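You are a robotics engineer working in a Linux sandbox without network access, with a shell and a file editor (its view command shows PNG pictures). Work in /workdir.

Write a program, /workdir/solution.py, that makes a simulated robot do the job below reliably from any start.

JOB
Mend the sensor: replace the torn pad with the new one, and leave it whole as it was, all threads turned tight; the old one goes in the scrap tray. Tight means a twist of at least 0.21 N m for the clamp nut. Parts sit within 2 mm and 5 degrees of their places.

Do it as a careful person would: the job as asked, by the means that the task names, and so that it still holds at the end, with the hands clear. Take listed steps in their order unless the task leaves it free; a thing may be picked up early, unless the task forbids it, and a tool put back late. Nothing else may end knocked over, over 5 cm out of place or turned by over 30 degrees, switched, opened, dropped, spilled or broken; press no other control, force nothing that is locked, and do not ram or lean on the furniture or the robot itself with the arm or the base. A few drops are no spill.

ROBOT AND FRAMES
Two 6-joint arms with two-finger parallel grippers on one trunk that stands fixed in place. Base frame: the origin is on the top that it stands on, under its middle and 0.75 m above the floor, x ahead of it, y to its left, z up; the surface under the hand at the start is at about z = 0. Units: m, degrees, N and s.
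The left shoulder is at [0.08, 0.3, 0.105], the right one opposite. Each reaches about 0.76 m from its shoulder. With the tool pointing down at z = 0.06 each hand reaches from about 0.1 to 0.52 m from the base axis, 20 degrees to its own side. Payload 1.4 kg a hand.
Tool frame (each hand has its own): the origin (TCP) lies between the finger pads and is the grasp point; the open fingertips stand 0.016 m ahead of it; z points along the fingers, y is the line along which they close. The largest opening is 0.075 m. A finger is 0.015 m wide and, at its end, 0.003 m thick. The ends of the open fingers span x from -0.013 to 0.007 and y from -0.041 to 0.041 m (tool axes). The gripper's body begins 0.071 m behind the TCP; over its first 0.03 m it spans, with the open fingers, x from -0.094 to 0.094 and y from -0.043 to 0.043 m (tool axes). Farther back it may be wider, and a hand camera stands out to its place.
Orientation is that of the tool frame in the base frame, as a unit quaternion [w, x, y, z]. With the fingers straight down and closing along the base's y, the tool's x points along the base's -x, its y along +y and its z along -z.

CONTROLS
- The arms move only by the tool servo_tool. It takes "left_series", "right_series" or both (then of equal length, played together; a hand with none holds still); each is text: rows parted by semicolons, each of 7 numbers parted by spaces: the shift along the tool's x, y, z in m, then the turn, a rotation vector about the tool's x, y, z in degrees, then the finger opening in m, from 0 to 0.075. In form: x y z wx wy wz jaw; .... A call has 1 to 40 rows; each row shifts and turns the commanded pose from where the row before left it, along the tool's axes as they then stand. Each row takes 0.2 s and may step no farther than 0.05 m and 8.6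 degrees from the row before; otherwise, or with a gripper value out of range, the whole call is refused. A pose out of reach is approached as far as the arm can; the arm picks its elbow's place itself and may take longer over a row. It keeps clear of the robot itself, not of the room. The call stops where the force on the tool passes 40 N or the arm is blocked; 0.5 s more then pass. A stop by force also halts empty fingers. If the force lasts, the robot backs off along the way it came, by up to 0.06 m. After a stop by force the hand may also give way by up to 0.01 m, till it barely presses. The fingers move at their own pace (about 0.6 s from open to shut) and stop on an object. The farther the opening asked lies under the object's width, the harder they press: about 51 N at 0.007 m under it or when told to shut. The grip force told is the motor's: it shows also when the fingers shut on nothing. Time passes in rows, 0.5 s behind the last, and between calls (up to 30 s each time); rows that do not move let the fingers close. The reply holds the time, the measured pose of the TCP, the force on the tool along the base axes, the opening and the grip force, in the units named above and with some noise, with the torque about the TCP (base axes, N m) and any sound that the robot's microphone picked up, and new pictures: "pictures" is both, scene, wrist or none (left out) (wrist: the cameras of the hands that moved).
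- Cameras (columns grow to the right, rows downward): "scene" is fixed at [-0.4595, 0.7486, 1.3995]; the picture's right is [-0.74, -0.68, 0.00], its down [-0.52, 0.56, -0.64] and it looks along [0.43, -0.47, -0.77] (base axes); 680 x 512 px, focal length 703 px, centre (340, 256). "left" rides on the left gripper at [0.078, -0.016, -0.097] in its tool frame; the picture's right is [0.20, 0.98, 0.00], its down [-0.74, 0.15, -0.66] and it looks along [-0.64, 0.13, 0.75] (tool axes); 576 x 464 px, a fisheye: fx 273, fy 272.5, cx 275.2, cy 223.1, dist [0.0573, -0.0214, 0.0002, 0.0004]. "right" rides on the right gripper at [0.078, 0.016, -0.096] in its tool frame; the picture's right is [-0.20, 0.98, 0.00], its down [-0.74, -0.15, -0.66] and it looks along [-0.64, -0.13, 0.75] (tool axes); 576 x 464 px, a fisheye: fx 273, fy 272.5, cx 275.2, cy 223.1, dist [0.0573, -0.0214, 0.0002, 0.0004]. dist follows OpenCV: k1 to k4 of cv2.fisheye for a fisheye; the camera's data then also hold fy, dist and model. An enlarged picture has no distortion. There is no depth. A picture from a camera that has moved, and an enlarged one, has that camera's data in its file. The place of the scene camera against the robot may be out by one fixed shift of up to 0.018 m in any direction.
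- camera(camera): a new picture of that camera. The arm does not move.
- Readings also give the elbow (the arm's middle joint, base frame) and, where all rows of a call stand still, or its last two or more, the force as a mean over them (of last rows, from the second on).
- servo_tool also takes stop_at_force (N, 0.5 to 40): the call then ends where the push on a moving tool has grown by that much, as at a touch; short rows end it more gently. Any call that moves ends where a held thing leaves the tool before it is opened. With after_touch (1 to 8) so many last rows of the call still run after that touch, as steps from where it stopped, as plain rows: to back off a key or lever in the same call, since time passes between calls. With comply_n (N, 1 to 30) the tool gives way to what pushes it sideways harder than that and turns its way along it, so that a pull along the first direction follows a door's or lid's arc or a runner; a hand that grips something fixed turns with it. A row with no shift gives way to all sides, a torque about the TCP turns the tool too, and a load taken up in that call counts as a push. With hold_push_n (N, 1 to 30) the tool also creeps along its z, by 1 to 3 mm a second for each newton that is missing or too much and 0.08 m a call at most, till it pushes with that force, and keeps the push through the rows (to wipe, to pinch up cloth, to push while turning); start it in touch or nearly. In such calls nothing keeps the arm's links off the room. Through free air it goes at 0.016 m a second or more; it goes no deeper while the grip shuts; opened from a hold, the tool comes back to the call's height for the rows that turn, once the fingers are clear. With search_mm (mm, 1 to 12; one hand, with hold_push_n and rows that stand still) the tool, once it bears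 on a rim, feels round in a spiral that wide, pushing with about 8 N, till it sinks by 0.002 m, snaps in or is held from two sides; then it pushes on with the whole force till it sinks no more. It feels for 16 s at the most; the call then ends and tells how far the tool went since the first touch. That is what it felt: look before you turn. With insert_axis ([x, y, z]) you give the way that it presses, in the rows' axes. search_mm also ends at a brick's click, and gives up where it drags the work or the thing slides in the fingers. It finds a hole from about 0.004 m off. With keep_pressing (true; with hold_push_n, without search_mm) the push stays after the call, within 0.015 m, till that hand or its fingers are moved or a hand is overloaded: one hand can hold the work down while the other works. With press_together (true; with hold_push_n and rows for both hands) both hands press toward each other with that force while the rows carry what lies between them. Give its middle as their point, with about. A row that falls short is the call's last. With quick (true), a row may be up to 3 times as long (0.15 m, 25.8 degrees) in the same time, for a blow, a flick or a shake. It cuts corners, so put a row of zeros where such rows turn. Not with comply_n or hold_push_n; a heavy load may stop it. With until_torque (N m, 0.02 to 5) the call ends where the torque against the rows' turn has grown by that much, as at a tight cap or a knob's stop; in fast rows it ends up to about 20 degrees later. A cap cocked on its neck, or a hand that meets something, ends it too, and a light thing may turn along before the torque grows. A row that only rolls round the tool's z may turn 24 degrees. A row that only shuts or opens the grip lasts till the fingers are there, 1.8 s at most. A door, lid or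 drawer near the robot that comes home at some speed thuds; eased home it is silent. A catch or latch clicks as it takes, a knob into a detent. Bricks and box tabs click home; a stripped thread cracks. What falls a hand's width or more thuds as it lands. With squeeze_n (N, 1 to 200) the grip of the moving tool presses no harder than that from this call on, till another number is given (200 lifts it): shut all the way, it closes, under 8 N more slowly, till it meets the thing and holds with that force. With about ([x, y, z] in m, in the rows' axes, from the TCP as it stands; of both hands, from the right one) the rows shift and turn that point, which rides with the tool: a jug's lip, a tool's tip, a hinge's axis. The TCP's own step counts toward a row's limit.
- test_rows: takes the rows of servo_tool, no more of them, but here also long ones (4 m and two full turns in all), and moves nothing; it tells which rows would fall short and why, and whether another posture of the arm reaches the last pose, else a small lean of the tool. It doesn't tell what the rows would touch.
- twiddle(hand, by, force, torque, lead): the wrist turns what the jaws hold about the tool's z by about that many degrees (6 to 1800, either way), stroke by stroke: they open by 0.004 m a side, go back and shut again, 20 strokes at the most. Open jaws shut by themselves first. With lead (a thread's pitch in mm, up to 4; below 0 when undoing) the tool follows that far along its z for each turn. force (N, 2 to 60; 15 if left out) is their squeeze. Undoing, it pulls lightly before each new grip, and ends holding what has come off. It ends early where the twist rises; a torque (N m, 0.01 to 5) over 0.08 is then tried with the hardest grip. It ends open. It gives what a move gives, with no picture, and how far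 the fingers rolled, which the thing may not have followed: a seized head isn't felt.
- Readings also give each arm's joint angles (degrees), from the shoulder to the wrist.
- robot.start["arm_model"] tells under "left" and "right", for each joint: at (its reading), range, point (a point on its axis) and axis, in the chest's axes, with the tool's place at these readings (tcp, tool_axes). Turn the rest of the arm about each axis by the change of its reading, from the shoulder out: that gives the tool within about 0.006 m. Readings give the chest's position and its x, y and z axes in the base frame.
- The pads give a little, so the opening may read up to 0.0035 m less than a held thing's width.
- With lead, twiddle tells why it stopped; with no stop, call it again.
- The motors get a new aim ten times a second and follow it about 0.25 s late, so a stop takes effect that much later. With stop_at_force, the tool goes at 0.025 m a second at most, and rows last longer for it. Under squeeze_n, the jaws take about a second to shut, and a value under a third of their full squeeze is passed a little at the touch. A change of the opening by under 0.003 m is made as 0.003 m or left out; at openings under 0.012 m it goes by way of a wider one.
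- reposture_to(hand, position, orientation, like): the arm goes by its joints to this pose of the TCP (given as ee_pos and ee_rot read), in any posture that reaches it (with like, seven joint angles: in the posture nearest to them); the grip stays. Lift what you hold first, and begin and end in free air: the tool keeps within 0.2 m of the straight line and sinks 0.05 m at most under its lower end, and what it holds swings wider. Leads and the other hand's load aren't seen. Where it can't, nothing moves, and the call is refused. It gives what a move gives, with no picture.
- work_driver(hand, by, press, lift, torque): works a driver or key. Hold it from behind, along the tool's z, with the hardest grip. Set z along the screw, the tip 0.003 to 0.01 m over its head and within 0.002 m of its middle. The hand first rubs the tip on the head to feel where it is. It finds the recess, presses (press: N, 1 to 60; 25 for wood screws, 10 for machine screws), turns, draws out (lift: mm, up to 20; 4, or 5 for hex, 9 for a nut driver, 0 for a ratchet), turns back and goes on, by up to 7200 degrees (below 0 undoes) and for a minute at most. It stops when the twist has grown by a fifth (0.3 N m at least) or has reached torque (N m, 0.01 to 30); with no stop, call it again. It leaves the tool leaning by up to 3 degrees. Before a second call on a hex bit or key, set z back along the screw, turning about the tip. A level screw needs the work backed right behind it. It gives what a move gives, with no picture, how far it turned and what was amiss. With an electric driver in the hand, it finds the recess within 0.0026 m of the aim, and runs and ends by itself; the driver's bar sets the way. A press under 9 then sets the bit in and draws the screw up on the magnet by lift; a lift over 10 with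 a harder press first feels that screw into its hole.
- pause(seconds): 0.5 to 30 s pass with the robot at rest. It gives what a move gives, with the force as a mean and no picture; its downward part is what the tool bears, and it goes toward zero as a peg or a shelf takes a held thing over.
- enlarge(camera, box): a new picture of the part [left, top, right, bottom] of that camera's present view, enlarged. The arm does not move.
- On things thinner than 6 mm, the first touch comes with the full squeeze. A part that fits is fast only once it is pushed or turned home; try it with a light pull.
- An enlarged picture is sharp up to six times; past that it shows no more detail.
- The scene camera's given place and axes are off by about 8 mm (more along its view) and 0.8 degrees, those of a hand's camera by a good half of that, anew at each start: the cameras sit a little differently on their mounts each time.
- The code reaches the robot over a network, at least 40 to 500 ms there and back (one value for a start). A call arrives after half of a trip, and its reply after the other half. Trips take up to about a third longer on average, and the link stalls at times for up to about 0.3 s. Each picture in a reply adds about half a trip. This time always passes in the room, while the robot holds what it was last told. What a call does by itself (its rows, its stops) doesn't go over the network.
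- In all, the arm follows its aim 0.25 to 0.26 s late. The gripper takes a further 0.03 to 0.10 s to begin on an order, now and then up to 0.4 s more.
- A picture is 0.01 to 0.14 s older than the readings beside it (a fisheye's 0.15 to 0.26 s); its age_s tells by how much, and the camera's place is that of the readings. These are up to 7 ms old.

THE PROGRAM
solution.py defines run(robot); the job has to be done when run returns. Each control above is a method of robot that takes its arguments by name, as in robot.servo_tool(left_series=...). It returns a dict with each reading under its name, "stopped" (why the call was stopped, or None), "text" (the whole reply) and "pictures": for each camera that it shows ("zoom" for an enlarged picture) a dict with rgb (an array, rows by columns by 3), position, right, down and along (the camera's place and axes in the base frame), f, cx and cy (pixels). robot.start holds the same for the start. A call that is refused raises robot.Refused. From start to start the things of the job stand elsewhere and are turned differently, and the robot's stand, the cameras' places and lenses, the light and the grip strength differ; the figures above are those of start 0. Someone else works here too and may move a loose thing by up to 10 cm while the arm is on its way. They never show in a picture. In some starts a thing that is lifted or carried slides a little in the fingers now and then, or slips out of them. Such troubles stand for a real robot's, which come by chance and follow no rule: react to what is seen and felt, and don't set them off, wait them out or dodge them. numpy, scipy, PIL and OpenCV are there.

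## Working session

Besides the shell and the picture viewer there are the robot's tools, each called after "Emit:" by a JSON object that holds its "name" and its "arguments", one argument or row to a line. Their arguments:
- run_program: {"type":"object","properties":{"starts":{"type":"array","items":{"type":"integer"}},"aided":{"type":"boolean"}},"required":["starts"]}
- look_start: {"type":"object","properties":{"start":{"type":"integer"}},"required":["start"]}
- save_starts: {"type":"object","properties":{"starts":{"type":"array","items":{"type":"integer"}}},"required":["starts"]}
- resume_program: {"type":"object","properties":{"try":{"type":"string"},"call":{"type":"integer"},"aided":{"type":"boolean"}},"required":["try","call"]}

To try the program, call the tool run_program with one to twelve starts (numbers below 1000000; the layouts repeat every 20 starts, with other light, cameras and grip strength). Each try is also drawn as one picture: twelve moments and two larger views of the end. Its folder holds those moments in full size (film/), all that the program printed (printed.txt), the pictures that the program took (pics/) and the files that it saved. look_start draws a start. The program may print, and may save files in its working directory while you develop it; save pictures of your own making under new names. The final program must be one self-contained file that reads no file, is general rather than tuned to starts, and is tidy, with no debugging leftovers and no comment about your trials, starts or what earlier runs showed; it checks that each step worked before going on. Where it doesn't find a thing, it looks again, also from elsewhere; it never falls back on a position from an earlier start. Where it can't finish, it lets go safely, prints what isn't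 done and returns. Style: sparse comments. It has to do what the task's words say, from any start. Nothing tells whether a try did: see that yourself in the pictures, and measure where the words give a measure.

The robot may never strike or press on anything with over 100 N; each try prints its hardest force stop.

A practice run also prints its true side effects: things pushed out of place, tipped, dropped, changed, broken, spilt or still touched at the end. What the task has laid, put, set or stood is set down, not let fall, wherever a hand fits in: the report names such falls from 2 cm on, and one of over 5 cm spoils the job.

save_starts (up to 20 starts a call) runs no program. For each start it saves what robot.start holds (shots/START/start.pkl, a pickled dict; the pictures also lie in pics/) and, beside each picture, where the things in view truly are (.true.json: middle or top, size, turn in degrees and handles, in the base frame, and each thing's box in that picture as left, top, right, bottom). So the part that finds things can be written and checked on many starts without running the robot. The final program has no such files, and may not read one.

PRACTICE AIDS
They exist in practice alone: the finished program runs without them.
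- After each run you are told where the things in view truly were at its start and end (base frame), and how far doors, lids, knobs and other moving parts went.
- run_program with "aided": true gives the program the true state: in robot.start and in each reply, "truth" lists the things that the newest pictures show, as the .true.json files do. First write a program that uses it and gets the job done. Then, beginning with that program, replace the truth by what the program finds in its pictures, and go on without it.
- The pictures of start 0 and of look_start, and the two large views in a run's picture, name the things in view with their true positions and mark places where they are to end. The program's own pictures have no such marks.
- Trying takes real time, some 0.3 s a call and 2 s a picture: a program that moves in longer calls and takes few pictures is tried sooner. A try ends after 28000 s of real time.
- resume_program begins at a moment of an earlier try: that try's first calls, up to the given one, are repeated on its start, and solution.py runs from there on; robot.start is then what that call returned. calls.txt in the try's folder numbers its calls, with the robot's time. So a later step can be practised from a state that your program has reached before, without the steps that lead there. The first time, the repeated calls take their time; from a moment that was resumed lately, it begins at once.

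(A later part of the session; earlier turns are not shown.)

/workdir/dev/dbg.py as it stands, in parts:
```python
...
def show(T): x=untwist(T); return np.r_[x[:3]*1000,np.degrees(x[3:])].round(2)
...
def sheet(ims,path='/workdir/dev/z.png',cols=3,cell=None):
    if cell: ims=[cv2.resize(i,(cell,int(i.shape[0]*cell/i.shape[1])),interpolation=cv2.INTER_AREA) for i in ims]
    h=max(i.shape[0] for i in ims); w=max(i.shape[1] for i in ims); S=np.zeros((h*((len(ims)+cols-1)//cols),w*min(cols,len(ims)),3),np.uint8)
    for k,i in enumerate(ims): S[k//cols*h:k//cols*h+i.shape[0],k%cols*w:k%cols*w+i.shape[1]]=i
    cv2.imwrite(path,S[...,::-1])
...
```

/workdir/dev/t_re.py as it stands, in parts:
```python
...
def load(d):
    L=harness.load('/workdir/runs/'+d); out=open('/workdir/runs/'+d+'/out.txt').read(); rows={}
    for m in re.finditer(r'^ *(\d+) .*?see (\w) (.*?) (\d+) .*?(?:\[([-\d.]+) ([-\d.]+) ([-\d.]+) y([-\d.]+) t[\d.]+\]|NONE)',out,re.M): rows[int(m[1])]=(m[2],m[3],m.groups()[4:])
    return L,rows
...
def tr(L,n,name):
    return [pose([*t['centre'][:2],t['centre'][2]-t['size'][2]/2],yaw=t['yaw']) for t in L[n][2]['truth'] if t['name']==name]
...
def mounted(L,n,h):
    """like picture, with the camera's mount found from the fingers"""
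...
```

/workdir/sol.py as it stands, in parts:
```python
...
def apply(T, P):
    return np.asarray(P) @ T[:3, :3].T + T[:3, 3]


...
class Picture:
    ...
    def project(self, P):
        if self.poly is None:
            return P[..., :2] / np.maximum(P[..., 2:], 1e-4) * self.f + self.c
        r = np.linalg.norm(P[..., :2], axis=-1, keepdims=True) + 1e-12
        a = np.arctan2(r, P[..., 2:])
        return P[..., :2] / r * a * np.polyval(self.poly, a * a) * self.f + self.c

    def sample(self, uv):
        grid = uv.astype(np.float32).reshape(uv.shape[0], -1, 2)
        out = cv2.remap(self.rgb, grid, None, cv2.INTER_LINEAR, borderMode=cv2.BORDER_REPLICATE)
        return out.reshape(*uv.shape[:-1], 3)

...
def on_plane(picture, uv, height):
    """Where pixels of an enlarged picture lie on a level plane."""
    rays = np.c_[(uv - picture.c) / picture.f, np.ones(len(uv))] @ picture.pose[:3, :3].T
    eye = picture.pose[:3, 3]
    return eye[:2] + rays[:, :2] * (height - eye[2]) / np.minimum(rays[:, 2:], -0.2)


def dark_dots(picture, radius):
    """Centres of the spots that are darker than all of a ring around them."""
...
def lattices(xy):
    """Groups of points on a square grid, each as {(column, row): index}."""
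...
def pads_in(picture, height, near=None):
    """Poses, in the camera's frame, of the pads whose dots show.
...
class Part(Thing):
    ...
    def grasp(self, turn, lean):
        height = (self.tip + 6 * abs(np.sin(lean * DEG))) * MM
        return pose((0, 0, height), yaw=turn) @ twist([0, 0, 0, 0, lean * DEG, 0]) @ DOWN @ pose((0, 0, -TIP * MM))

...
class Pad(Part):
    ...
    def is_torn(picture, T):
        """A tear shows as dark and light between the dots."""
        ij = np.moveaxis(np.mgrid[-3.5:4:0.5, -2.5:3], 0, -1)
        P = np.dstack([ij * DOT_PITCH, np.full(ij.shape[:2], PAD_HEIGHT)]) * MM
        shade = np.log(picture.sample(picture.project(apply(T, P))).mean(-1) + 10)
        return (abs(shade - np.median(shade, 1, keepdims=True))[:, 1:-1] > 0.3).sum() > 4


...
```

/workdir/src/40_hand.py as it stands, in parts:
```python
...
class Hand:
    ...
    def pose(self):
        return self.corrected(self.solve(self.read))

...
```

```bash
cd /workdir; cat src/60_job.py
```

```text
# ---------------------------------------------------------------- the job

LOOKOUTS = [np.array([x, y, 0.0]) for x in (0.2, 0.36) for y in (0, 0.17, -0.17, 0.34, -0.34, 0.48, -0.48)]
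GRID = np.moveaxis(np.mgrid[0:400, -440:440], 0, -1) * CELL
NUT_OPEN, NUT_LIGHT, NUT_FIRM = 0.046, 0.025, 0.018
FREE_TURNS, TIGHT = 5.7, 0.42


class Job:
    def __init__(self, robot):
        self.hands = [Hand(robot, name) for name in ('left', 'right')]
        self.frame, self.nuts, self.old, self.new = Frame(), [Nut(-1), Nut(1)], Pad(torn=True), Pad(torn=False)
        self.sensor, self.tray = Sensor(self.frame, self.nuts), Tray()
        self.things = [self.sensor, self.tray, self.frame, *self.nuts, self.old, self.new]
        self.bare, self.checked = np.zeros(GRID.shape[:2], bool), False

    def place(self, thing):
        return self.sensor.pose @ thing.seat if thing.seated else thing.pose

    def holder(self, part):
        return next((hand for hand in self.hands if hand.held is part), None)

    def lying(self, but=None):
        return [thing for thing in self.things
                if thing is not but and thing.pose is not None and not thing.seated and not self.holder(thing)]

    @staticmethod
    def nearest(hands, T):
        return sorted(hands, key=lambda hand: np.linalg.norm(T[:2, 3] - hand.base))

    def go(self, hand, goal):
        for other in self.hands:
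            if other is not hand:
                other.withdraw()
        hand.travel(goal, lambda T: self.floor(hand.held, T))

    def floor(self, part, T):
        """The least height for a travelling hand. A part is carried low, except over the sensor."""
        if part is None:
            return TRAVEL
        P = apply(inv(self.sensor.pose) @ T @ part.hold, part.shape.corners())
        return T[2, 3] - P[:, 2].min() + np.interp(BODY.distance(P[:, :2]).min(), [0.035, 0.075], [0.084, 0.042])

    # ------------------------------------------------------------ looking

    def look(self, hand, thing=None, guess=None, doubt=0):
        picture = hand.look() if thing is None else hand.look(thing.middle(guess), thing.view + doubt * MM)
        if hand.held and hand.held is not thing:
            picture.block(apply(inv(hand.mount) @ hand.held.hold, hand.held.shape.corners()), 8)
        for part in self.lying() if thing is self.sensor else ():
            if isinstance(part, Part) and self.in_the_way(part):
                picture.block(apply(inv(picture.pose) @ part.pose, part.shape.corners()), 8)
        return picture

    def see(self, hand, thing, guess, doubt):
        picture = self.look(hand, thing, guess, doubt)
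        return picture, thing.measure(picture, guess, doubt)

    def survey(self, hand, point):
        """Take a wide picture and note where the table is bare."""
        self.go(hand, hand.viewpoint(point))
        picture = self.look(hand)
        if hand.sightings:
            plan = Plan(picture, 0.0)
            ij = ((plan.xy - GRID[0, 0]) / CELL).round().astype(int)
            known = plan.seen & ((ij >= 0) & (ij < self.bare.shape)).all(-1)
            self.bare[tuple(ij[known].T)] = plan.bare()[known]
        return picture

    def search(self, thing, near, hands):
        """Look from one place after another, the nearest first."""
        for point in [near] + sorted(LOOKOUTS, key=lambda p: np.linalg.norm(p - near)):
            hand = self.nearest(hands, pose(point))[0]
            for guess in thing.candidates(self.survey(hand, point)):
                picture, T = self.see(hand, thing, guess, thing.rough)
                if T is not None and not self.is_twin(thing, picture.pose @ T):
                    return hand, picture, T
        raise Failed('the %s is nowhere to be seen' % thing.name)

    def is_twin(self, thing, T):
        return thing in self.nuts and any(nut is not thing and np.linalg.norm((self.place(nut) - T)[:2, 3]) < 0.02
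                                          for nut in self.nuts)

    def find(self, thing, near):
        hand, picture, T = self.search(thing, np.array([*near[:2], 0.0]), self.hands)
        thing.doubted = False
        if thing is self.sensor:
            return self.learn(hand, picture, T)
        thing.pose, thing.seated = picture.pose @ T, False
        if isinstance(thing, Part) and np.linalg.norm((thing.pose - self.sensor.pose @ thing.seat)[:2, 3]) < 0.012:
            self.go(hand, hand.facing((*thing.pose[:2, 3], TRAVEL)))
            self.inspect(hand, thing)

    def learn(self, hand, picture, T):
        """Take in a sighting of the sensor: a small miss is the arm's, a large one means that it was moved."""
        known = self.sensor.pose
        if known is not None and (picture.pose @ T)[:3, 0] @ known[:3, 0] < 0:
            T = T @ pose(yaw=180)
        yaw = yaw_of(picture.pose @ T)
        seen = pose((*(picture.pose[:3, 3] - apply(pose(yaw=yaw), inv(T)[:3, 3]))[:2], 0), yaw=yaw)
        limit = 0.05 if not hand.sightings else 0.02 if len(hand.sightings) < 4 else 0.01
        if known is None or np.linalg.norm(difference(seen, known) * [1, 1, 0, 0, 0, 0.12]) > limit:
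            self.sensor.pose = seen
        hand.learn(picture, T, self.sensor.pose)
        return self.sensor.pose is known

    def sight(self, hand):
        """Correct the hand's pose by the sensor."""
        for doubt in (6, 20):
            picture, T = self.see(hand, self.sensor, self.sensor.pose, doubt)
            if T is not None and self.learn(hand, picture, T):
                return
            if T is not None:
                raise Retry('the sensor has been moved')
        self.sensor.doubted = True
        raise Retry('the sensor is not where it was')

    def locate(self, hand, thing, doubts=(8, 20)):
        """Measure a thing anew where it is thought to be; tells how far off that was."""
        guess = self.place(thing)
        for doubt in doubts:
            picture, T = self.see(hand, thing, guess, doubt)
            if T is not None and not self.is_twin(thing, picture.pose @ T):
                thing.pose, thing.doubted = picture.pose @ T, False
                return np.linalg.norm((thing.pose - guess)[:2, 3])
        thing.pose, thing.seated, thing.doubted = guess, False, True
        raise Retry('the %s is not where it was' % thing.name)

    def inspect(self, hand, part, slack=1.0):
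        """Tell by sight whether a part is in its seat."""
        self.sight(hand)
        self.locate(hand, part)
        part.seated = part.sits(inv(self.sensor.pose) @ part.pose, slack)
        return part.seated

    def check_hold(self, hand):
        """Measure how the part lies in the fingers."""
        part = hand.held
        for doubt in (4, 12):
            _, T = self.see(hand, part, hand.pose @ part.hold, doubt)
            if T is not None:
                part.hold = hand.mount @ T
                return True
        return False

    # ------------------------------------------------------------ planning

    def ease(self, hand, T, part=None, opening=0.0, lift=0.02):
        """How well the hand can work at a pose, in degrees left to its joints; below zero it cannot."""
        wrist = apply(T, np.array(WRIST_HULL) * MM)
        if np.hypot(*wrist[:, :2].T).min() < 0.05 or np.linalg.norm(T[:2, 3] - hand.base) > 0.62:
            return -1.0
        ease = min(hand.margin(T) - 3, hand.margin(lifted(T, lift)) + 1, 15)
        if ease > 0 and part and not part.seated:
            hull = np.vstack([wrist] + [apply(T, on_finger(FINGER_HULL, side, opening) * MM) for side in (-1, 1)])
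            for thing, shape in [(thing, thing.shape) for thing in self.lying(part)] + [(self.sensor, PLATE), (self.sensor, BODY)]:
                P = apply(inv(thing.pose), hull)
                ease = min([ease, *np.maximum(shape.distance(P[P[:, 2] < shape.top, :2]) / MM, 0.1)])
        return ease / (1 + 20 * max(wrist[:, 0].max() - 0.44, 0)) if ease > 0 else ease

    def plan(self, part, hands, goals=()):
        """The best hand, turn and lean for taking a part to one of the goals, or None."""
        best, choice = 0.0, None
        for lean in part.leans:
            for hand in self.nearest(hands, self.place(part)):
                for turn, width in part.grips.items():
                    grasp, worth = part.grasp(turn, lean), 1 / (1 + abs(lean) / 12) / width
                    if 15 * worth > best:
                        ease = self.ease(hand, self.place(part) @ grasp, part, width * MM + 0.017)
                        if goals and ease * worth > best:
                            ease = min(ease, max(self.ease(hand, goal @ grasp) for goal in goals))
                        if ease * worth > best:
                            best, choice = ease * worth, (hand, turn, lean)
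        return choice

    def choose(self, part):
        choice = self.plan(part, self.hands)
        if choice is None:
            raise Failed('the %s is out of reach' % part.name)
        return choice

    def best_goal(self, hand, goals):
        """Of the poses for the held part, the index of the one that suits the arm best, or None."""
        tools = [goal @ inv(hand.held.hold) for goal in goals]
        eases = [self.ease(hand, T) - abs(wrap(heading(T) - hand.azimuth(T))) / 1000 for T in tools]
        return int(np.argmax(eases)) if max(eases) > -0.5 else None

    def free_spot(self, hands, part):
        """The nearest bare place to the sensor where the hands can put a part and take it again."""
        free = self.bare & (PLATE.distance(apply(inv(self.sensor.pose), np.dstack([GRID, 0 * self.bare]))[..., :2]) > 0.02)
        for thing in self.lying(part):
            free &= thing.shape.distance(apply(inv(thing.pose), np.dstack([GRID, 0 * self.bare]))[..., :2]) > 0.02
        room = cv2.distanceTransform(free.astype(np.uint8), cv2.DIST_L2, 5) * CELL - np.linalg.norm(part.shape.half)
        good = (room > 0.008) & (np.linalg.norm(GRID, axis=-1) > 0.18) & (GRID[..., 0] > 0.13) & (GRID[..., 0] < 0.37)
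        for hand in hands:
            reach = np.linalg.norm(GRID - hand.base, axis=-1)
            good &= (reach > 0.17) & (reach < (0.34 if len(hands) == 1 else 0.43))
        cost = np.linalg.norm(GRID - self.sensor.pose[:2, 3], axis=-1) - 4 * np.minimum(room, 0.03)
        return GRID[good][cost[good].argmin()] if good.any() else None

    # ------------------------------------------------------------ handling

    def take(self, part, hand, turn, lean):
        grasp, width = part.grasp(turn, lean), part.grips[turn] * MM
        hand.jaw = width + 0.017
        for height in (0.045, 0.02):
            self.go(hand, self.place(part) @ pose((0, 0, height)) @ grasp)
            before = self.place(part)
            if part.seated:
                self.inspect(hand, part, 1.5)
            else:
                self.locate(hand, part)
            if np.linalg.norm(difference(self.place(part), before) * [1, 1, 0, 0, 0, 0.07]) > 0.02:
                raise Retry('the %s lies otherwise than it did' % part.name)
        goal = self.place(part) @ grasp
        hand.move(goal, 0.004, 1)
        hand.settle(goal, 0.8 * MM)
        hand.grip(width - part.squeeze * MM)
        if not hand.gripping or hand.width > width + 0.003:
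            hand.grip(width + 0.017)
            raise Retry('the fingers did not close on the %s' % part.name)
        caught, part.hold = self.in_the_way(part), inv(hand.pose) @ self.place(part)
        hand.held, part.seated = part, False
        if caught and hand.feel(1, (part.entry + 3) * MM, 3 * MM):
            hand.wiggle(1.5 * MM, 1.0)
            if hand.feel(1, (part.entry + 3) * MM):
                raise Failed('the %s is stuck' % part.name)

    def fetch(self, part, hands, goals):
        """Get a part into one of the hands that reaches one of the goals, by way of the other hand if need be."""
        hand = self.holder(part)
        if hand and (hand not in hands or self.best_goal(hand, goals) is None):
            self.park(hand, self.hands)
        if not self.holder(part):
            choice = self.plan(part, hands, goals)
            if choice is None:
                self.park(self.lift(part), self.hands)
                choice = self.plan(part, hands, goals)
            if choice is None:
                raise Failed('no hand can bring the %s to its place' % part.name)
            self.take(part, *choice)
        return self.holder(part)

    def lift(self, part):
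        if not self.holder(part):
            self.take(part, *self.choose(part))
        return self.holder(part)

    def release(self, hand):
        part, hand.held = hand.held, None
        part.pose = hand.pose @ part.hold
        hand.relax()
        hand.grip(min(hand.width + 0.018, OPEN))
        hand.move(lifted(hand.aim, 0.028), 0.005)

    def hover(self, hand, point):
        """Bring the held part over a point, turned as suits the arm. Gives the pose for it there, or None."""
        goals = [pose(point, yaw=yaw) for yaw in range(0, 360, 30)]
        best = self.best_goal(hand, goals)
        if best is None:
            return None
        self.go(hand, lifted(goals[best], 0.038) @ inv(hand.held.hold))
        return goals[best]

    def set_down(self, hand, point):
        """Lower the held part by touch; tells whether it came to rest at the point's height."""
        part, goal = hand.held, self.hover(hand, point)
        if goal is None:
            return False
        self.check_hold(hand)
        hand.move(lifted(goal, 0.016) @ inv(part.hold), 0.005)
        if not hand.feel(-1, 0.035) or (hand.pose @ part.hold)[2, 3] > point[2] + 0.012:
            return False
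        self.release(hand)
        self.locate(hand, part)
        return True

    def find_room(self, hand, hands, part):
        """Look for bare table where all of the given hands reach a part."""
        near = np.mean([hand.home[:2, 3] for hand in hands], 0)
        for point in sorted(LOOKOUTS, key=lambda p: np.linalg.norm(p[:2] - near))[:6]:
            spot = self.free_spot(hands, part)
            self.survey(hand, point if spot is None else np.r_[spot, 0])
            if spot is not None and self.free_spot(hands, part) is not None:
                return
        raise Failed('there is no room for the %s' % part.name)

    def park(self, hand, hands):
        part = hand.held
        for _ in range(4):
            if self.free_spot(hands, part) is None:
                self.find_room(hand, hands, part)
            spot = self.free_spot(hands, part)
            if self.set_down(hand, (*spot, 0)):
                return
            self.bare[np.linalg.norm(GRID - spot, axis=-1) < 0.03] = False
        raise Failed('the %s could not be set down' % part.name)

    def insert(self, part, hands):
        """Bring a part into its seat and keep hold of it."""
        seats = [part.seat @ pose(yaw=turn) for turn in part.turns]
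        hand = self.fetch(part, hands, [self.sensor.pose @ seat for seat in seats])
        best = self.best_goal(hand, [self.sensor.pose @ seat for seat in seats])
        if best is None:
            raise Retry('the %s lies badly in the fingers' % part.name)

        def tool(height):
            return lifted(self.sensor.pose @ seats[best], height * MM) @ inv(part.hold)
        for height in (STUD_TOP + 15 - part.seat[2, 3] / MM, part.entry + 7, part.entry + 3):
            self.go(hand, tool(height))
            if not self.check_hold(hand):
                self.park(hand, [hand])
                raise Retry('the %s could not be made out in the fingers' % part.name)
            self.sight(hand)
        hand.settle(tool(part.entry + 1.5), 0.35 * MM)
        for again in (False, True):
            if again:
                hand.seek()
            hand.feel(-1, (part.entry + 8) * MM, 1.5 * MM)
            self.check_hold(hand)
            self.sight(hand)
            if part.is_in(inv(self.sensor.pose) @ hand.pose @ part.hold):
                return hand
        raise Retry('the %s does not go in' % part.name)

    # ------------------------------------------------------------ threads

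    def over_nut(self, hand, nut, roll, rise=0.0):
        """The hand on a nut, with the fingertips above the pad."""
        height = max(nut.seat[2, 3] / MM + nut.tip, POCKET_FLOOR + PAD_HEIGHT + 2) + TIP + rise
        return hand.facing((*(self.sensor.pose @ nut.seat)[:2, 3], height * MM), roll)

    def swing(self, hand, nut):
        """The widest range through which the hand can roll on a nut."""
        best, low = (0, 0), None
        for roll in range(-110, 111, 10):
            T = self.over_nut(hand, nut, roll)
            T[2, 3] = (THREAD_TOP + nut.tip + TIP) * MM
            if self.ease(hand, T, lift=0.0) <= 0:
                low = None
            elif low is None:
                low = roll
            elif roll - low > best[1] - best[0]:
                best = low, roll
        return best

    def hand_for(self, nut):
        hand = max(self.nearest(self.hands, self.sensor.pose @ nut.seat), key=lambda hand: np.ptp(self.swing(hand, nut)))
        if np.ptp(self.swing(hand, nut)) < 30:
            raise Failed('a clamp nut is out of reach')
        return hand

    def reach_nut(self, nut, hand, way):
        """Put the open fingers round a nut, ready to undo it (way 1) or do it up (-1)."""
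        first, last = self.swing(hand, nut)[::way]
        hand.jaw = NUT_OPEN
        for roll in (last, (first + last) / 2, first):
            self.go(hand, self.over_nut(hand, nut, roll, 24))
            self.sight(hand)
        hand.move(self.over_nut(hand, nut, first), 0.004)

    def stroke(self, hand, nut, end):
        """Roll the hand round a nut; if it grips, it follows the thread."""
        start = hand.aim
        roll = wrap(heading(start) - hand.azimuth(start))
        turns = (end - roll) / 360 * hand.gripping
        first, last = (start[2, 3], start[2, 3] + turns * THREAD_PITCH * MM)
        if not hand.gripping:
            last = self.over_nut(hand, nut, end)[2, 3]
        n, xy = int(abs(end - roll) / 12) + 1, self.place(nut)[:2, 3]
        nut.engaged = np.clip(nut.engaged - turns, 0.0, THREAD_TURNS)
        hand.follow([hand.facing((*xy, first + (last - first) * k), roll + (end - roll) * k)
                     for k in np.minimum(np.arange(1, n + 2) / n, 1)], quick=True)

    def regrip(self, hand, nut, roll, jaw):
        if hand.gripping:
            hand.grip(NUT_OPEN)
            self.stroke(hand, nut, roll)
        self.sight(hand)
        hand.settle(self.over_nut(hand, nut, roll), 1.2 * MM, 2)
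        hand.grip(jaw)
        if not 0.0255 < hand.width < 0.03:
            hand.grip(NUT_OPEN)
            nut.pose, nut.doubted = self.place(nut), True
            raise Retry('the fingers did not close on a clamp nut')

    def comes_off(self, hand, nut):
        """Pull lightly on a nut. If it is free, it stays in the hand."""
        aim, nut.hold = hand.aim, inv(hand.pose) @ self.place(nut)
        if hand.feel(1, 0.007):
            hand.follow([aim, aim])
            return False
        hand.held, nut.seated, nut.engaged = nut, False, 0.0
        return True

    def undo(self, nut, hand):
        first, last = self.swing(hand, nut)
        self.reach_nut(nut, hand, 1)
        nut.tight = False
        for count in range(int(12 * 360 / (last - first))):
            self.regrip(hand, nut, first, NUT_LIGHT if count else NUT_FIRM)
            self.stroke(hand, nut, last)
            if nut.engaged < 0.2 and self.comes_off(hand, nut):
                return
        raise Failed('a clamp nut does not come off')

    def start_thread(self, nut, hand):
        """Set a nut on its stud, turn it back and then forward, and try whether it has caught."""
        nut.engaged = 0.0
        self.insert(nut, [hand])
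        hand.held, nut.seated = None, True
        for roll in self.swing(hand, nut)[::-1]:
            self.stroke(hand, nut, roll)
        if self.comes_off(hand, nut):
            raise Retry('a clamp nut did not catch its thread')

    def do_up(self, nut, hand):
        """Run a nut down with a light grip, then tighten it in small steps with a firm one."""
        last, first = self.swing(hand, nut)
        while nut.engaged < FREE_TURNS - 0.05:
            self.regrip(hand, nut, first, NUT_LIGHT)
            self.stroke(hand, nut, max(last, first - (FREE_TURNS - nut.engaged) * 360))
            if hand.torque[2] > np.median(hand.roll_drag) + 0.2 and len(hand.roll_drag) > 3:
                break
            hand.roll_drag.append(hand.torque[2])
        for _ in range(int(720 / (first - last)) + 1):
            self.regrip(hand, nut, first, NUT_FIRM)
            roll, twisting = first, 0.0
            while roll > last and twisting < TIGHT:
                roll -= 4 if twisting > 0.1 else 10
                self.stroke(hand, nut, roll)
                twisting = hand.torque[2] - np.median(hand.roll_drag)
            if twisting >= TIGHT:
                return
        raise Failed('a clamp nut does not get tight')

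    # ------------------------------------------------------------ steps

    def wake(self, hand):
        """Tell how the hand's camera sits, and how the arm's readings err."""
        for point in sorted(LOOKOUTS, key=lambda p: np.linalg.norm(p[:2] - hand.base))[:5]:
            if hand.find_fingers():
                break
            self.go(hand, hand.viewpoint(point))
        else:
            raise Failed('the %s camera does not show the fingers' % hand.name)
        between = np.r_[np.mean([hand.base for hand in self.hands], 0) + [0.2, 0], 0]
        self.learn(*self.search(self.sensor, between if self.sensor.pose is None else self.sensor.pose[:3, 3], [hand]))
        for roll in (-55, 55):
            self.go(hand, hand.viewpoint(self.sensor.middle(self.sensor.pose), 0.135) @ pose(yaw=roll))
            self.sight(hand)

    def prepare(self):
        for hand in self.hands:
            hand.withdraw()
        for hand in self.hands:
            if len(hand.sightings) < 3:
                self.wake(hand)
        for thing, hand in ((self.tray, self.hands[1]), (self.new, self.hands[0])):
            if thing.pose is None:
                self.find(thing, hand.base + [0.27, 0])

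    def in_the_way(self, part):
        if part.seated or self.holder(part):
            return True
        return PLATE.distance(apply(inv(self.sensor.pose) @ part.pose, part.shape.corners())[:, :2]).min() < 0.003

    def remove(self, part):
        if not self.holder(part):
            screwed = part.seated and part in self.nuts
            hand = self.hand_for(part) if screwed else self.choose(part)[0]
            self.find_room(hand, [hand], part)
            if screwed:
                self.undo(part, hand)
        hand = self.lift(part)
        self.park(hand, [hand])

    def scrapped(self):
        return not (self.old.seated or self.holder(self.old)) and \
            self.tray.shape.distance(apply(inv(self.tray.pose), self.old.pose[:3, 3])[:2]) < -0.022

    def scrap(self):
        goals = [self.tray.pose @ pose((0, 0, TRAY_FLOOR * MM), yaw=yaw) for yaw in range(0, 360, 45)]
        hand = self.fetch(self.old, self.hands, goals)
        self.hover(hand, (*self.tray.pose[:2, 3], TRAY_FLOOR * MM))
        if self.locate(hand, self.tray) > 0.025:
            raise Retry('the tray has been moved')
        if not self.set_down(hand, (*self.tray.pose[:2, 3], TRAY_FLOOR * MM)):
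            raise Retry('the torn pad did not get down to the floor of the tray')
        self.check_tray()

    def check_tray(self):
        hand = self.nearest(self.hands, self.tray.pose)[0]
        self.go(hand, hand.viewpoint(self.tray.pose[:3, 3] * [1, 1, 0], TRAVEL))
        self.locate(hand, self.tray)
        self.locate(hand, self.old)

    def fit(self, part):
        hand = self.insert(part, self.hands)
        self.release(hand)
        part.seated = part.doubted = True
        if not self.inspect(hand, part):
            raise Retry('the %s is not in its seat' % part.name)

    def fasten(self, nut):
        hand = self.hand_for(nut)
        if nut.seated:
            self.reach_nut(nut, hand, -1)
        else:
            self.start_thread(nut, hand)
        self.do_up(nut, hand)
        hand.nudge([0, 0, 0, 0, 0, difference(hand.pose, hand.aim)[5]])
        hand.grip(NUT_OPEN)
        hand.move(lifted(hand.aim, 0.024), 0.005)
        nut.engaged = THREAD_TURNS
        if not self.inspect(hand, nut):
            raise Failed('a clamp nut jammed before it was down')
        nut.tight = True

    def check(self):
        """Look the finished work over."""
        self.check_tray()
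        hand = self.nearest(self.hands, self.sensor.pose)[0]
        self.go(hand, hand.viewpoint(self.sensor.middle(self.sensor.pose), 0.125))
        self.inspect(hand, self.new, 1.5)
        self.checked = True

    def pending(self):
        """The steps that are left, in their order."""
        if self.new.pose is None:
            return [('find the parts and mend the sensor', self.prepare)]
        above = [] if self.new.seated and self.frame.seated else self.nuts if self.new.seated else [*self.nuts, self.frame]
        steps = [('take off the ' + part.name, self.remove, part) for part in above if self.in_the_way(part)]
        steps += [('put the torn pad in the tray', self.scrap)] * (not self.scrapped())
        steps += [('fit the ' + part.name, self.fit, part) for part in (self.new, self.frame) if not part.seated or part in above]
        steps += [('tighten the ' + nut.name, self.fasten, nut) for nut in self.nuts if not nut.tight or above]
        self.checked &= not steps
        return steps + [('check the work', self.check)] * (not self.checked)

    def recover(self):
        """Free the fingers of a nut that is on its stud, and find what has gone astray."""
        for hand in self.hands:
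            if hand.gripping and not hand.held:
                hand.grip(min(hand.width + 0.018, OPEN))
        for thing in self.things:
            if thing.doubted:
                self.find(thing, thing.pose[:2, 3])

    def leave(self):
        """Lay down what is still held and take the hands away."""
        for hand in self.hands:
            for action in (lambda: hand.held and self.park(hand, [hand]),
                           lambda: hand.held and hand.feel(-1, 0.2, 4 * MM) and self.release(hand),
                           lambda: hand.held or hand.grip(min(max(hand.jaw, hand.width + 0.018 * hand.gripping), OPEN)),
                           hand.withdraw):
                try:
                    action()
                except (Failed, Retry) as trouble:
                    print('While leaving:', trouble)

    def mend(self):
        tries = Counter()
        try:
            while self.pending():
                try:
                    self.recover()
                    for words, step, *things in self.pending()[:1]:
                        tries[words] += 1
                        if tries[words] > 10:
                            raise Failed('a step went wrong again and again')
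                        step(*things)
                except Retry as trouble:
                    print('Looking again:', trouble)
                    tries[None] += 1
                    if tries[None] > 40:
                        raise Failed('too much went wrong')
            print('The sensor is mended.')
        except Failed as trouble:
            print('Gave up: %s. Not done: %s.' % (trouble, ', '.join(step[0] for step in self.pending())))
        self.leave()


def run(robot):
    Job(robot).mend()
```

```bash
cd /workdir; cat dev/ed.py dev/lg.sh dev/sum.sh dev/t_re.py dev/dbg.py dev/mont.py; python dev/mont.py dev/m0.png 3 500 runs/017_start24/s0342.jpg runs/017_start24/s0343.jpg runs/017_start24/s0347.jpg
```

```text
class F:
    def __init__(s,p): s.p='/workdir/src/'+p; s.s=open(s.p).read()
    def rep(s,a,b):
        assert s.s.count(a)==1,(s.s.count(a),a)
        s.s=s.s.replace(a,b)
    def cut(s,a,b,new):
        i=s.s.index(a); j=s.s.index(b,i+1); s.s=s.s[:i]+new+s.s[j:]
    def __enter__(s): return s
    def __exit__(s,e,*a):
        if e is None: open(s.p,'w').write(s.s)
#!/bin/bash
# lg.sh RUN FROM TO : log lines between two call numbers
awk -v a=${2:-0} -v b=${3:-99999} '{ if ($1+0>0 || $1=="0") n=$1+0; if (n>=a && n<=b) print }' /workdir/runs/$1/out.txt | sed 's/  */ /g; s/\[ /[/g; s/ cpu 0\.[0-4]$//' | cut -c1-${W:-170}
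#!/bin/bash
for r in "$@"; do echo "== $r"; /workdir/dev/lg.sh $r | grep -v -E '^ ?[0-9]+ [0-9.]+ (stroke|grip|settle|see |feel|hand_for|plan|release|set_down|find_|wake|inspect|park|undo|comes_off|insert|start_thread|do_up|take|remove|scrap|leave|find scrap|find new pad \[0.33)' | sed 's/ -> at.*//; s/clamp //g; s/^ *\([0-9]*\) [0-9.]* /\1 /' | cut -c1-150| awk '{printf "%s; ", $0} END {print ""}'; done
"""re-measure logged zoom pictures: t_re.py RUN n..."""
import sys,time; sys.path[:0]=['/workdir/dev','/workdir']
from dbg import *; import harness, sol, re
def load(d):
    L=harness.load('/workdir/runs/'+d); out=open('/workdir/runs/'+d+'/out.txt').read(); rows={}
    for m in re.finditer(r'^ *(\d+) .*?see (\w) (.*?) (\d+) .*?(?:\[([-\d.]+) ([-\d.]+) ([-\d.]+) y([-\d.]+) t[\d.]+\]|NONE)',out,re.M): rows[int(m[1])]=(m[2],m[3],m.groups()[4:])
    return L,rows
def picture(L,n,h):
    H=Hand(Fake(L[0][2]),{'l':'left','r':'right'}[h]); k=n
    while 'left_width' not in L[k][2]: k-=1
    H.note(L[k][2]); return H,H.prepare(list(L[n][2]['pictures'].values())[0])
def tr(L,n,name):
    return [pose([*t['centre'][:2],t['centre'][2]-t['size'][2]/2],yaw=t['yaw']) for t in L[n][2]['truth'] if t['name']==name]
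if __name__=='__main__':
  ims=[]
  for d,ns in(('013_start1',(227,230,248,261)),('013_start10',(432,442,448,477,479))):
    L,rows=load(d)
    for n in ns:
        H,pic=picture(L,n,rows[n][0]); G=inv(pic.pose)@tr(L,n,'clamp frame')[0]
        fr=Frame(); nuts=[Nut(-1),Nut(1)]
        for u in nuts: u.seated=False
        S=Sensor(fr,nuts); T=fr.measure(pic,pic.pose@G,20); m=Match(pic,fr.model(),T,spread(4,4,2,2),(6,3,2)); ims.append(draw(m))
        if n in(227,230,477,479):
            Ts=S.measure(pic,pic.pose@T@pose((0,0,-.0475)),6); print(n,'rel',show(inv(Ts@fr.seat)@m.T),m.quality)
        else: print(n,m.quality)
  sheet(ims,cols=3,cell=620)

def mounted(L,n,h):
    """like picture, with the camera's mount found from the fingers"""
    name={'l':'left','r':'right'}[h]; key=(id(L),h)
    if key not in MOUNTS:
        k=next(i for i,(c,kw,r) in enumerate(L) if c=='enlarge' and kw['camera']==name)
        H,pic=picture(L,k,h); H.look=lambda *a:pic; assert H.find_fingers(); MOUNTS[key]=H.mount
    H=Hand(Fake(L[0][2]),name); k=n; H.mount=MOUNTS[key]
    while 'left_width' not in L[k][2]: k-=1
    H.note(L[k][2]); return H,H.prepare(list(L[n][2]['pictures'].values())[0])
MOUNTS={}
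import numpy as np, cv2
from sol import *
np.set_printoptions(precision=2,suppress=True,linewidth=170)
def show(T): x=untwist(T); return np.r_[x[:3]*1000,np.degrees(x[3:])].round(2)
def sx(x): return np.r_[x[:3]*1000,np.degrees(x[3:])].round(2)
def truth(r,name): return [t for t in r['truth'] if t['name']==name]
def draw(*ms,k=1,blocked=True):
    pic=ms[0].picture
    im=pic.rgb.astype(np.uint8).copy()
    if blocked: cv2.drawContours(im,cv2.findContours(pic.blocked.copy(),cv2.RETR_LIST,cv2.CHAIN_APPROX_NONE)[0],-1,(90,90,0),1)
    im=cv2.resize(im,None,fx=k,fy=k,interpolation=cv2.INTER_CUBIC)
    for m in ms:
        for g,u in zip(m.good,pic.project(apply(m.T,m.rows[:,:3]))):
            cv2.circle(im,tuple(((u+.5)*k-.5).round().astype(int).tolist()),1,(0,255,0) if g else (255,0,0),-1)
    cv2.putText(im,' '.join('%.2f'%m.quality for m in ms),(5,im.shape[0]-8),0,.6,(255,255,0),1)
    return im
def sheet(ims,path='/workdir/dev/z.png',cols=3,cell=None):
    if cell: ims=[cv2.resize(i,(cell,int(i.shape[0]*cell/i.shape[1])),interpolation=cv2.INTER_AREA) for i in ims]
    h=max(i.shape[0] for i in ims); w=max(i.shape[1] for i in ims); S=np.zeros((h*((len(ims)+cols-1)//cols),w*min(cols,len(ims)),3),np.uint8)
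    for k,i in enumerate(ims): S[k//cols*h:k//cols*h+i.shape[0],k%cols*w:k%cols*w+i.shape[1]]=i
    cv2.imwrite(path,S[...,::-1])
class Fake:
    def __init__(s,start): s.start=start
def brief(r): return ' | '.join(l for l in r['text'].split('\n') if not l.startswith(('chest','left_e','right_e','left_j','right_j','left joints','right joints')))
import sys
from PIL import Image, ImageDraw
# usage: mont.py out cols cell files...
out,cols,cell=sys.argv[1],int(sys.argv[2]),int(sys.argv[3]); f=sys.argv[4:]
ims=[Image.open(x).convert('RGB') for x in f]
ims=[i.resize((cell,int(i.height*cell/i.width)),Image.LANCZOS) for i in ims]
H=max(i.height for i in ims)
im=Image.new('RGB',(cell*cols,H*((len(f)+cols-1)//cols)))
for k,i in enumerate(ims):
    ImageDraw.Draw(i).text((3,3),'/'.join(f[k].split('/')[-3:])[-40:],fill=(255,255,0))
    im.paste(i,(cell*(k%cols),H*(k//cols)))
im.save(out)
```

View /workdir/dev/m0.png

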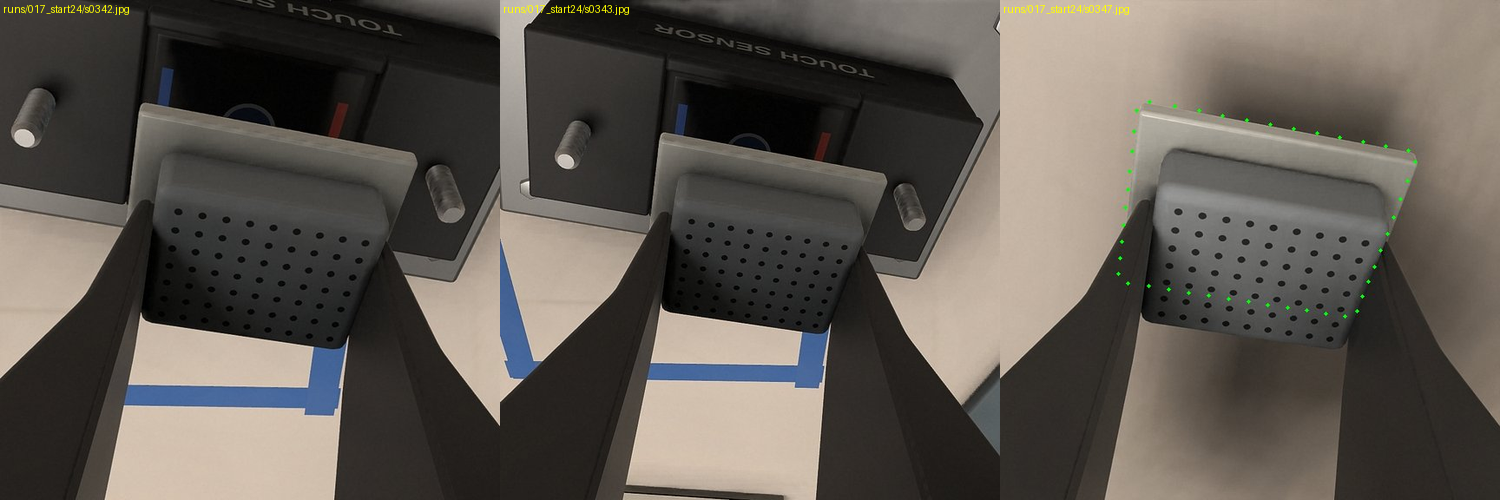

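```bash
cd /workdir; cat > dev/t_pad3.py <<'E'
from t_re import *
L,rows=load('017_start24')
for n in (342,343,347):
    H,pic=mounted(L,n,'l')
    G=tr(L,n,'new pad') if any(t['name']=='new pad' for t in L[n][2]['truth']) else None
    print([t['name'] for t in L[n][2]['truth']])
    z=H.pose[2,3]-0.016-0.009+0.018
    depth=(z-pic.pose[2,3])/min(pic.pose[2,2],-.5); uv=dark_dots(pic,DOT_RADIUS*MM*pic.f[0]/depth)
    print(n,len(uv),[len(g) for g in lattices(on_plane(pic,uv,z))])
    near=inv(pic.pose)@H.pose@inv(Pad(False).grasp(90,0))
    for T in pads_in(pic,z,near):
        print(show(inv(near)@T),Pad.is_torn(pic,T))
        ij = np.moveaxis(np.mgrid[-3.5:4:0.5, -2.5:3], 0, -1)
        P = np.dstack([ij * DOT_PITCH, np.full(ij.shape[:2], PAD_HEIGHT)]) * MM
        shade = np.log(pic.sample(pic.project(apply(T, P))).mean(-1) + 10)
        print(shade.T)
E
PYTHONPATH=dev:. python dev/t_pad3.py
```

```text
Traceback (most recent call last):
  File "/workdir/dev/t_pad3.py", line 1, in <module>
    from t_re import *
  File "/workdir/dev/t_re.py", line 3, in <module>
    from dbg import *; import harness, sol, re
    ^^^^^^^^^^^^^^^^^
  File "/workdir/dev/dbg.py", line 1, in <module>
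    import numpy as np, cv2
ModuleNotFoundError: No module named 'cv2'
```

```bash
cd /workdir; echo $PYTHONPATH; python dev/t_pad3.py
```

```text
['touch sensor', 'pad', 'clamp frame', 'clamp nut', 'clamp nut', 'torn pad', 'scrap', 'grey lead', 'scrap tray', 'kitting board', 'test lamp switch', 'violet test lamp', 'yellow lead', 'kitting board', 'tracker power switch', 'leaflet']
342 63 [62]
[   0.28   -0.99    0.19    0.53   -0.02 -179.96] True
[[3.16 3.26 3.3  3.32 3.4  3.56 3.63 3.7  3.73 3.79 3.78 3.81 3.8  3.8  3.77]
 [3.3  3.37 3.42 3.48 3.69 3.8  3.88 3.88 3.85 3.86 3.89 3.92 3.86 3.87 3.85]
 [3.42 3.47 3.76 3.85 3.91 3.99 3.99 4.02 4.01 4.02 4.02 3.98 3.96 3.95 3.93]
 [3.69 3.91 4.01 4.08 4.08 4.13 4.12 4.09 4.08 4.1  4.08 4.07 4.03 4.04 3.98]
 [4.08 4.13 4.14 4.15 4.16 4.16 4.17 4.16 4.13 4.15 4.15 4.15 4.16 4.11 4.11]
 [4.17 4.2  4.18 4.2  4.2  4.23 4.25 4.23 4.2  4.22 4.23 4.27 4.21 4.21 4.26]]
['touch sensor', 'pad', 'clamp frame', 'clamp nut', 'clamp nut', 'torn pad', 'scrap', 'grey lead', 'scrap tray', 'kitting board', 'test lamp switch', 'violet test lamp', 'yellow lead', 'kitting board', 'tracker power switch', 'leaflet']
343 63 [62]
[   0.27   -1.34    0.56    0.32   -0.4  -179.89] True
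[[3.25 3.31 3.36 3.41 3.4  3.59 3.61 3.7  3.8  3.78 3.8  3.79 3.79 3.8  3.8 ]
 [3.3  3.38 3.41 3.46 3.67 3.81 3.84 3.87 3.86 3.93 3.9  3.93 3.9  3.85 3.81]
 [3.42 3.45 3.7  3.84 3.92 3.96 3.99 4.04 4.02 3.99 3.98 3.99 3.99 3.95 3.89]
 [3.69 3.87 4.02 4.06 4.1  4.12 4.08 4.11 4.08 4.1  4.06 4.05 4.06 4.   4.01]
 [4.07 4.13 4.12 4.17 4.14 4.17 4.16 4.15 4.14 4.18 4.17 4.16 4.15 4.1  4.11]
 [4.2  4.17 4.2  4.24 4.21 4.24 4.25 4.24 4.2  4.22 4.22 4.24 4.21 4.22 4.24]]
['touch sensor', 'pad', 'clamp frame', 'clamp nut', 'clamp nut', 'torn pad', 'scrap', 'kitting board', 'small white box', 'grey lead', 'table scale tare button', 'scrap tray', 'test lamp switch', 'table scale', 'violet test lamp', 'yellow lead']
347 63 [63]
[   0.35   -0.67   -0.05    0.64   -0.26 -179.97] False
[[4.01 4.17 4.25 4.3  4.37 4.44 4.45 4.48 4.49 4.49 4.45 4.4  4.39 4.33 4.28]
 [4.19 4.31 4.4  4.48 4.54 4.56 4.58 4.6  4.61 4.53 4.52 4.47 4.41 4.39 4.34]
 [4.37 4.5  4.58 4.64 4.66 4.69 4.67 4.65 4.65 4.59 4.57 4.51 4.5  4.47 4.42]
 [4.6  4.71 4.75 4.74 4.76 4.76 4.73 4.7  4.72 4.67 4.67 4.59 4.59 4.56 4.52]
 [4.79 4.84 4.81 4.82 4.8  4.78 4.78 4.74 4.74 4.72 4.71 4.68 4.67 4.64 4.63]
 [4.88 4.88 4.85 4.85 4.83 4.83 4.8  4.79 4.76 4.77 4.75 4.73 4.7  4.71 4.73]]
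```

```bash
cd /workdir; cat > dev/t_tear.py <<'E'
from t_re import *
import pickle
from multiprocessing import Pool
def one(d):
    L,rows=load(d); out=[]
    for n,(h,name,_) in rows.items():
        if 'pad' not in name: continue
        H,pic=mounted(L,n,h)
        for nm in ('pad','torn pad'):
            for t in L[n][2].get('truth',[]):
                if t['name']==nm and nm.startswith('torn')==name.startswith('torn'):
                    z=t['centre'][2]+0.009
                    for T in pads_in(pic,z):
                        if np.linalg.norm((pic.pose@T)[:2,3]-t['centre'][:2])>0.035: continue
                        ij=np.moveaxis(np.mgrid[-4.5:4.51:0.1,-3.5:3.51:0.1],0,-1)
                        P=np.dstack([ij*DOT_PITCH,np.full(ij.shape[:2],PAD_HEIGHT)])*MM
                        out.append((d,n,nm,pic.sample(pic.project(apply(T,P))).astype(np.uint8)))
    return out
if __name__=='__main__':
    ds=['014_start1','014_start10','014_start4','014_start8']+['017_start%d'%k for k in (6,11,12,21,24,28)]
    with Pool(4) as p: res=sum(p.map(one,ds),[])
    pickle.dump(res,open('dev/tear.pkl','wb')); print(len(res),sum(r[2]=='pad' for r in res))
    ims=[]
    for nm in ('torn pad','pad'):
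        r=[x for x in res if x[2]==nm]
        ims+=[cv2.resize(np.clip(x[3].transpose(1,0,2)*(110/np.median(x[3])),0,255).astype(np.uint8),None,fx=2,fy=2) for x in r[::max(1,len(r)//24)][:24]]
    sheet(ims,cols=8)
E
nproc; python dev/t_tear.py
```

```text
2
196 143
```

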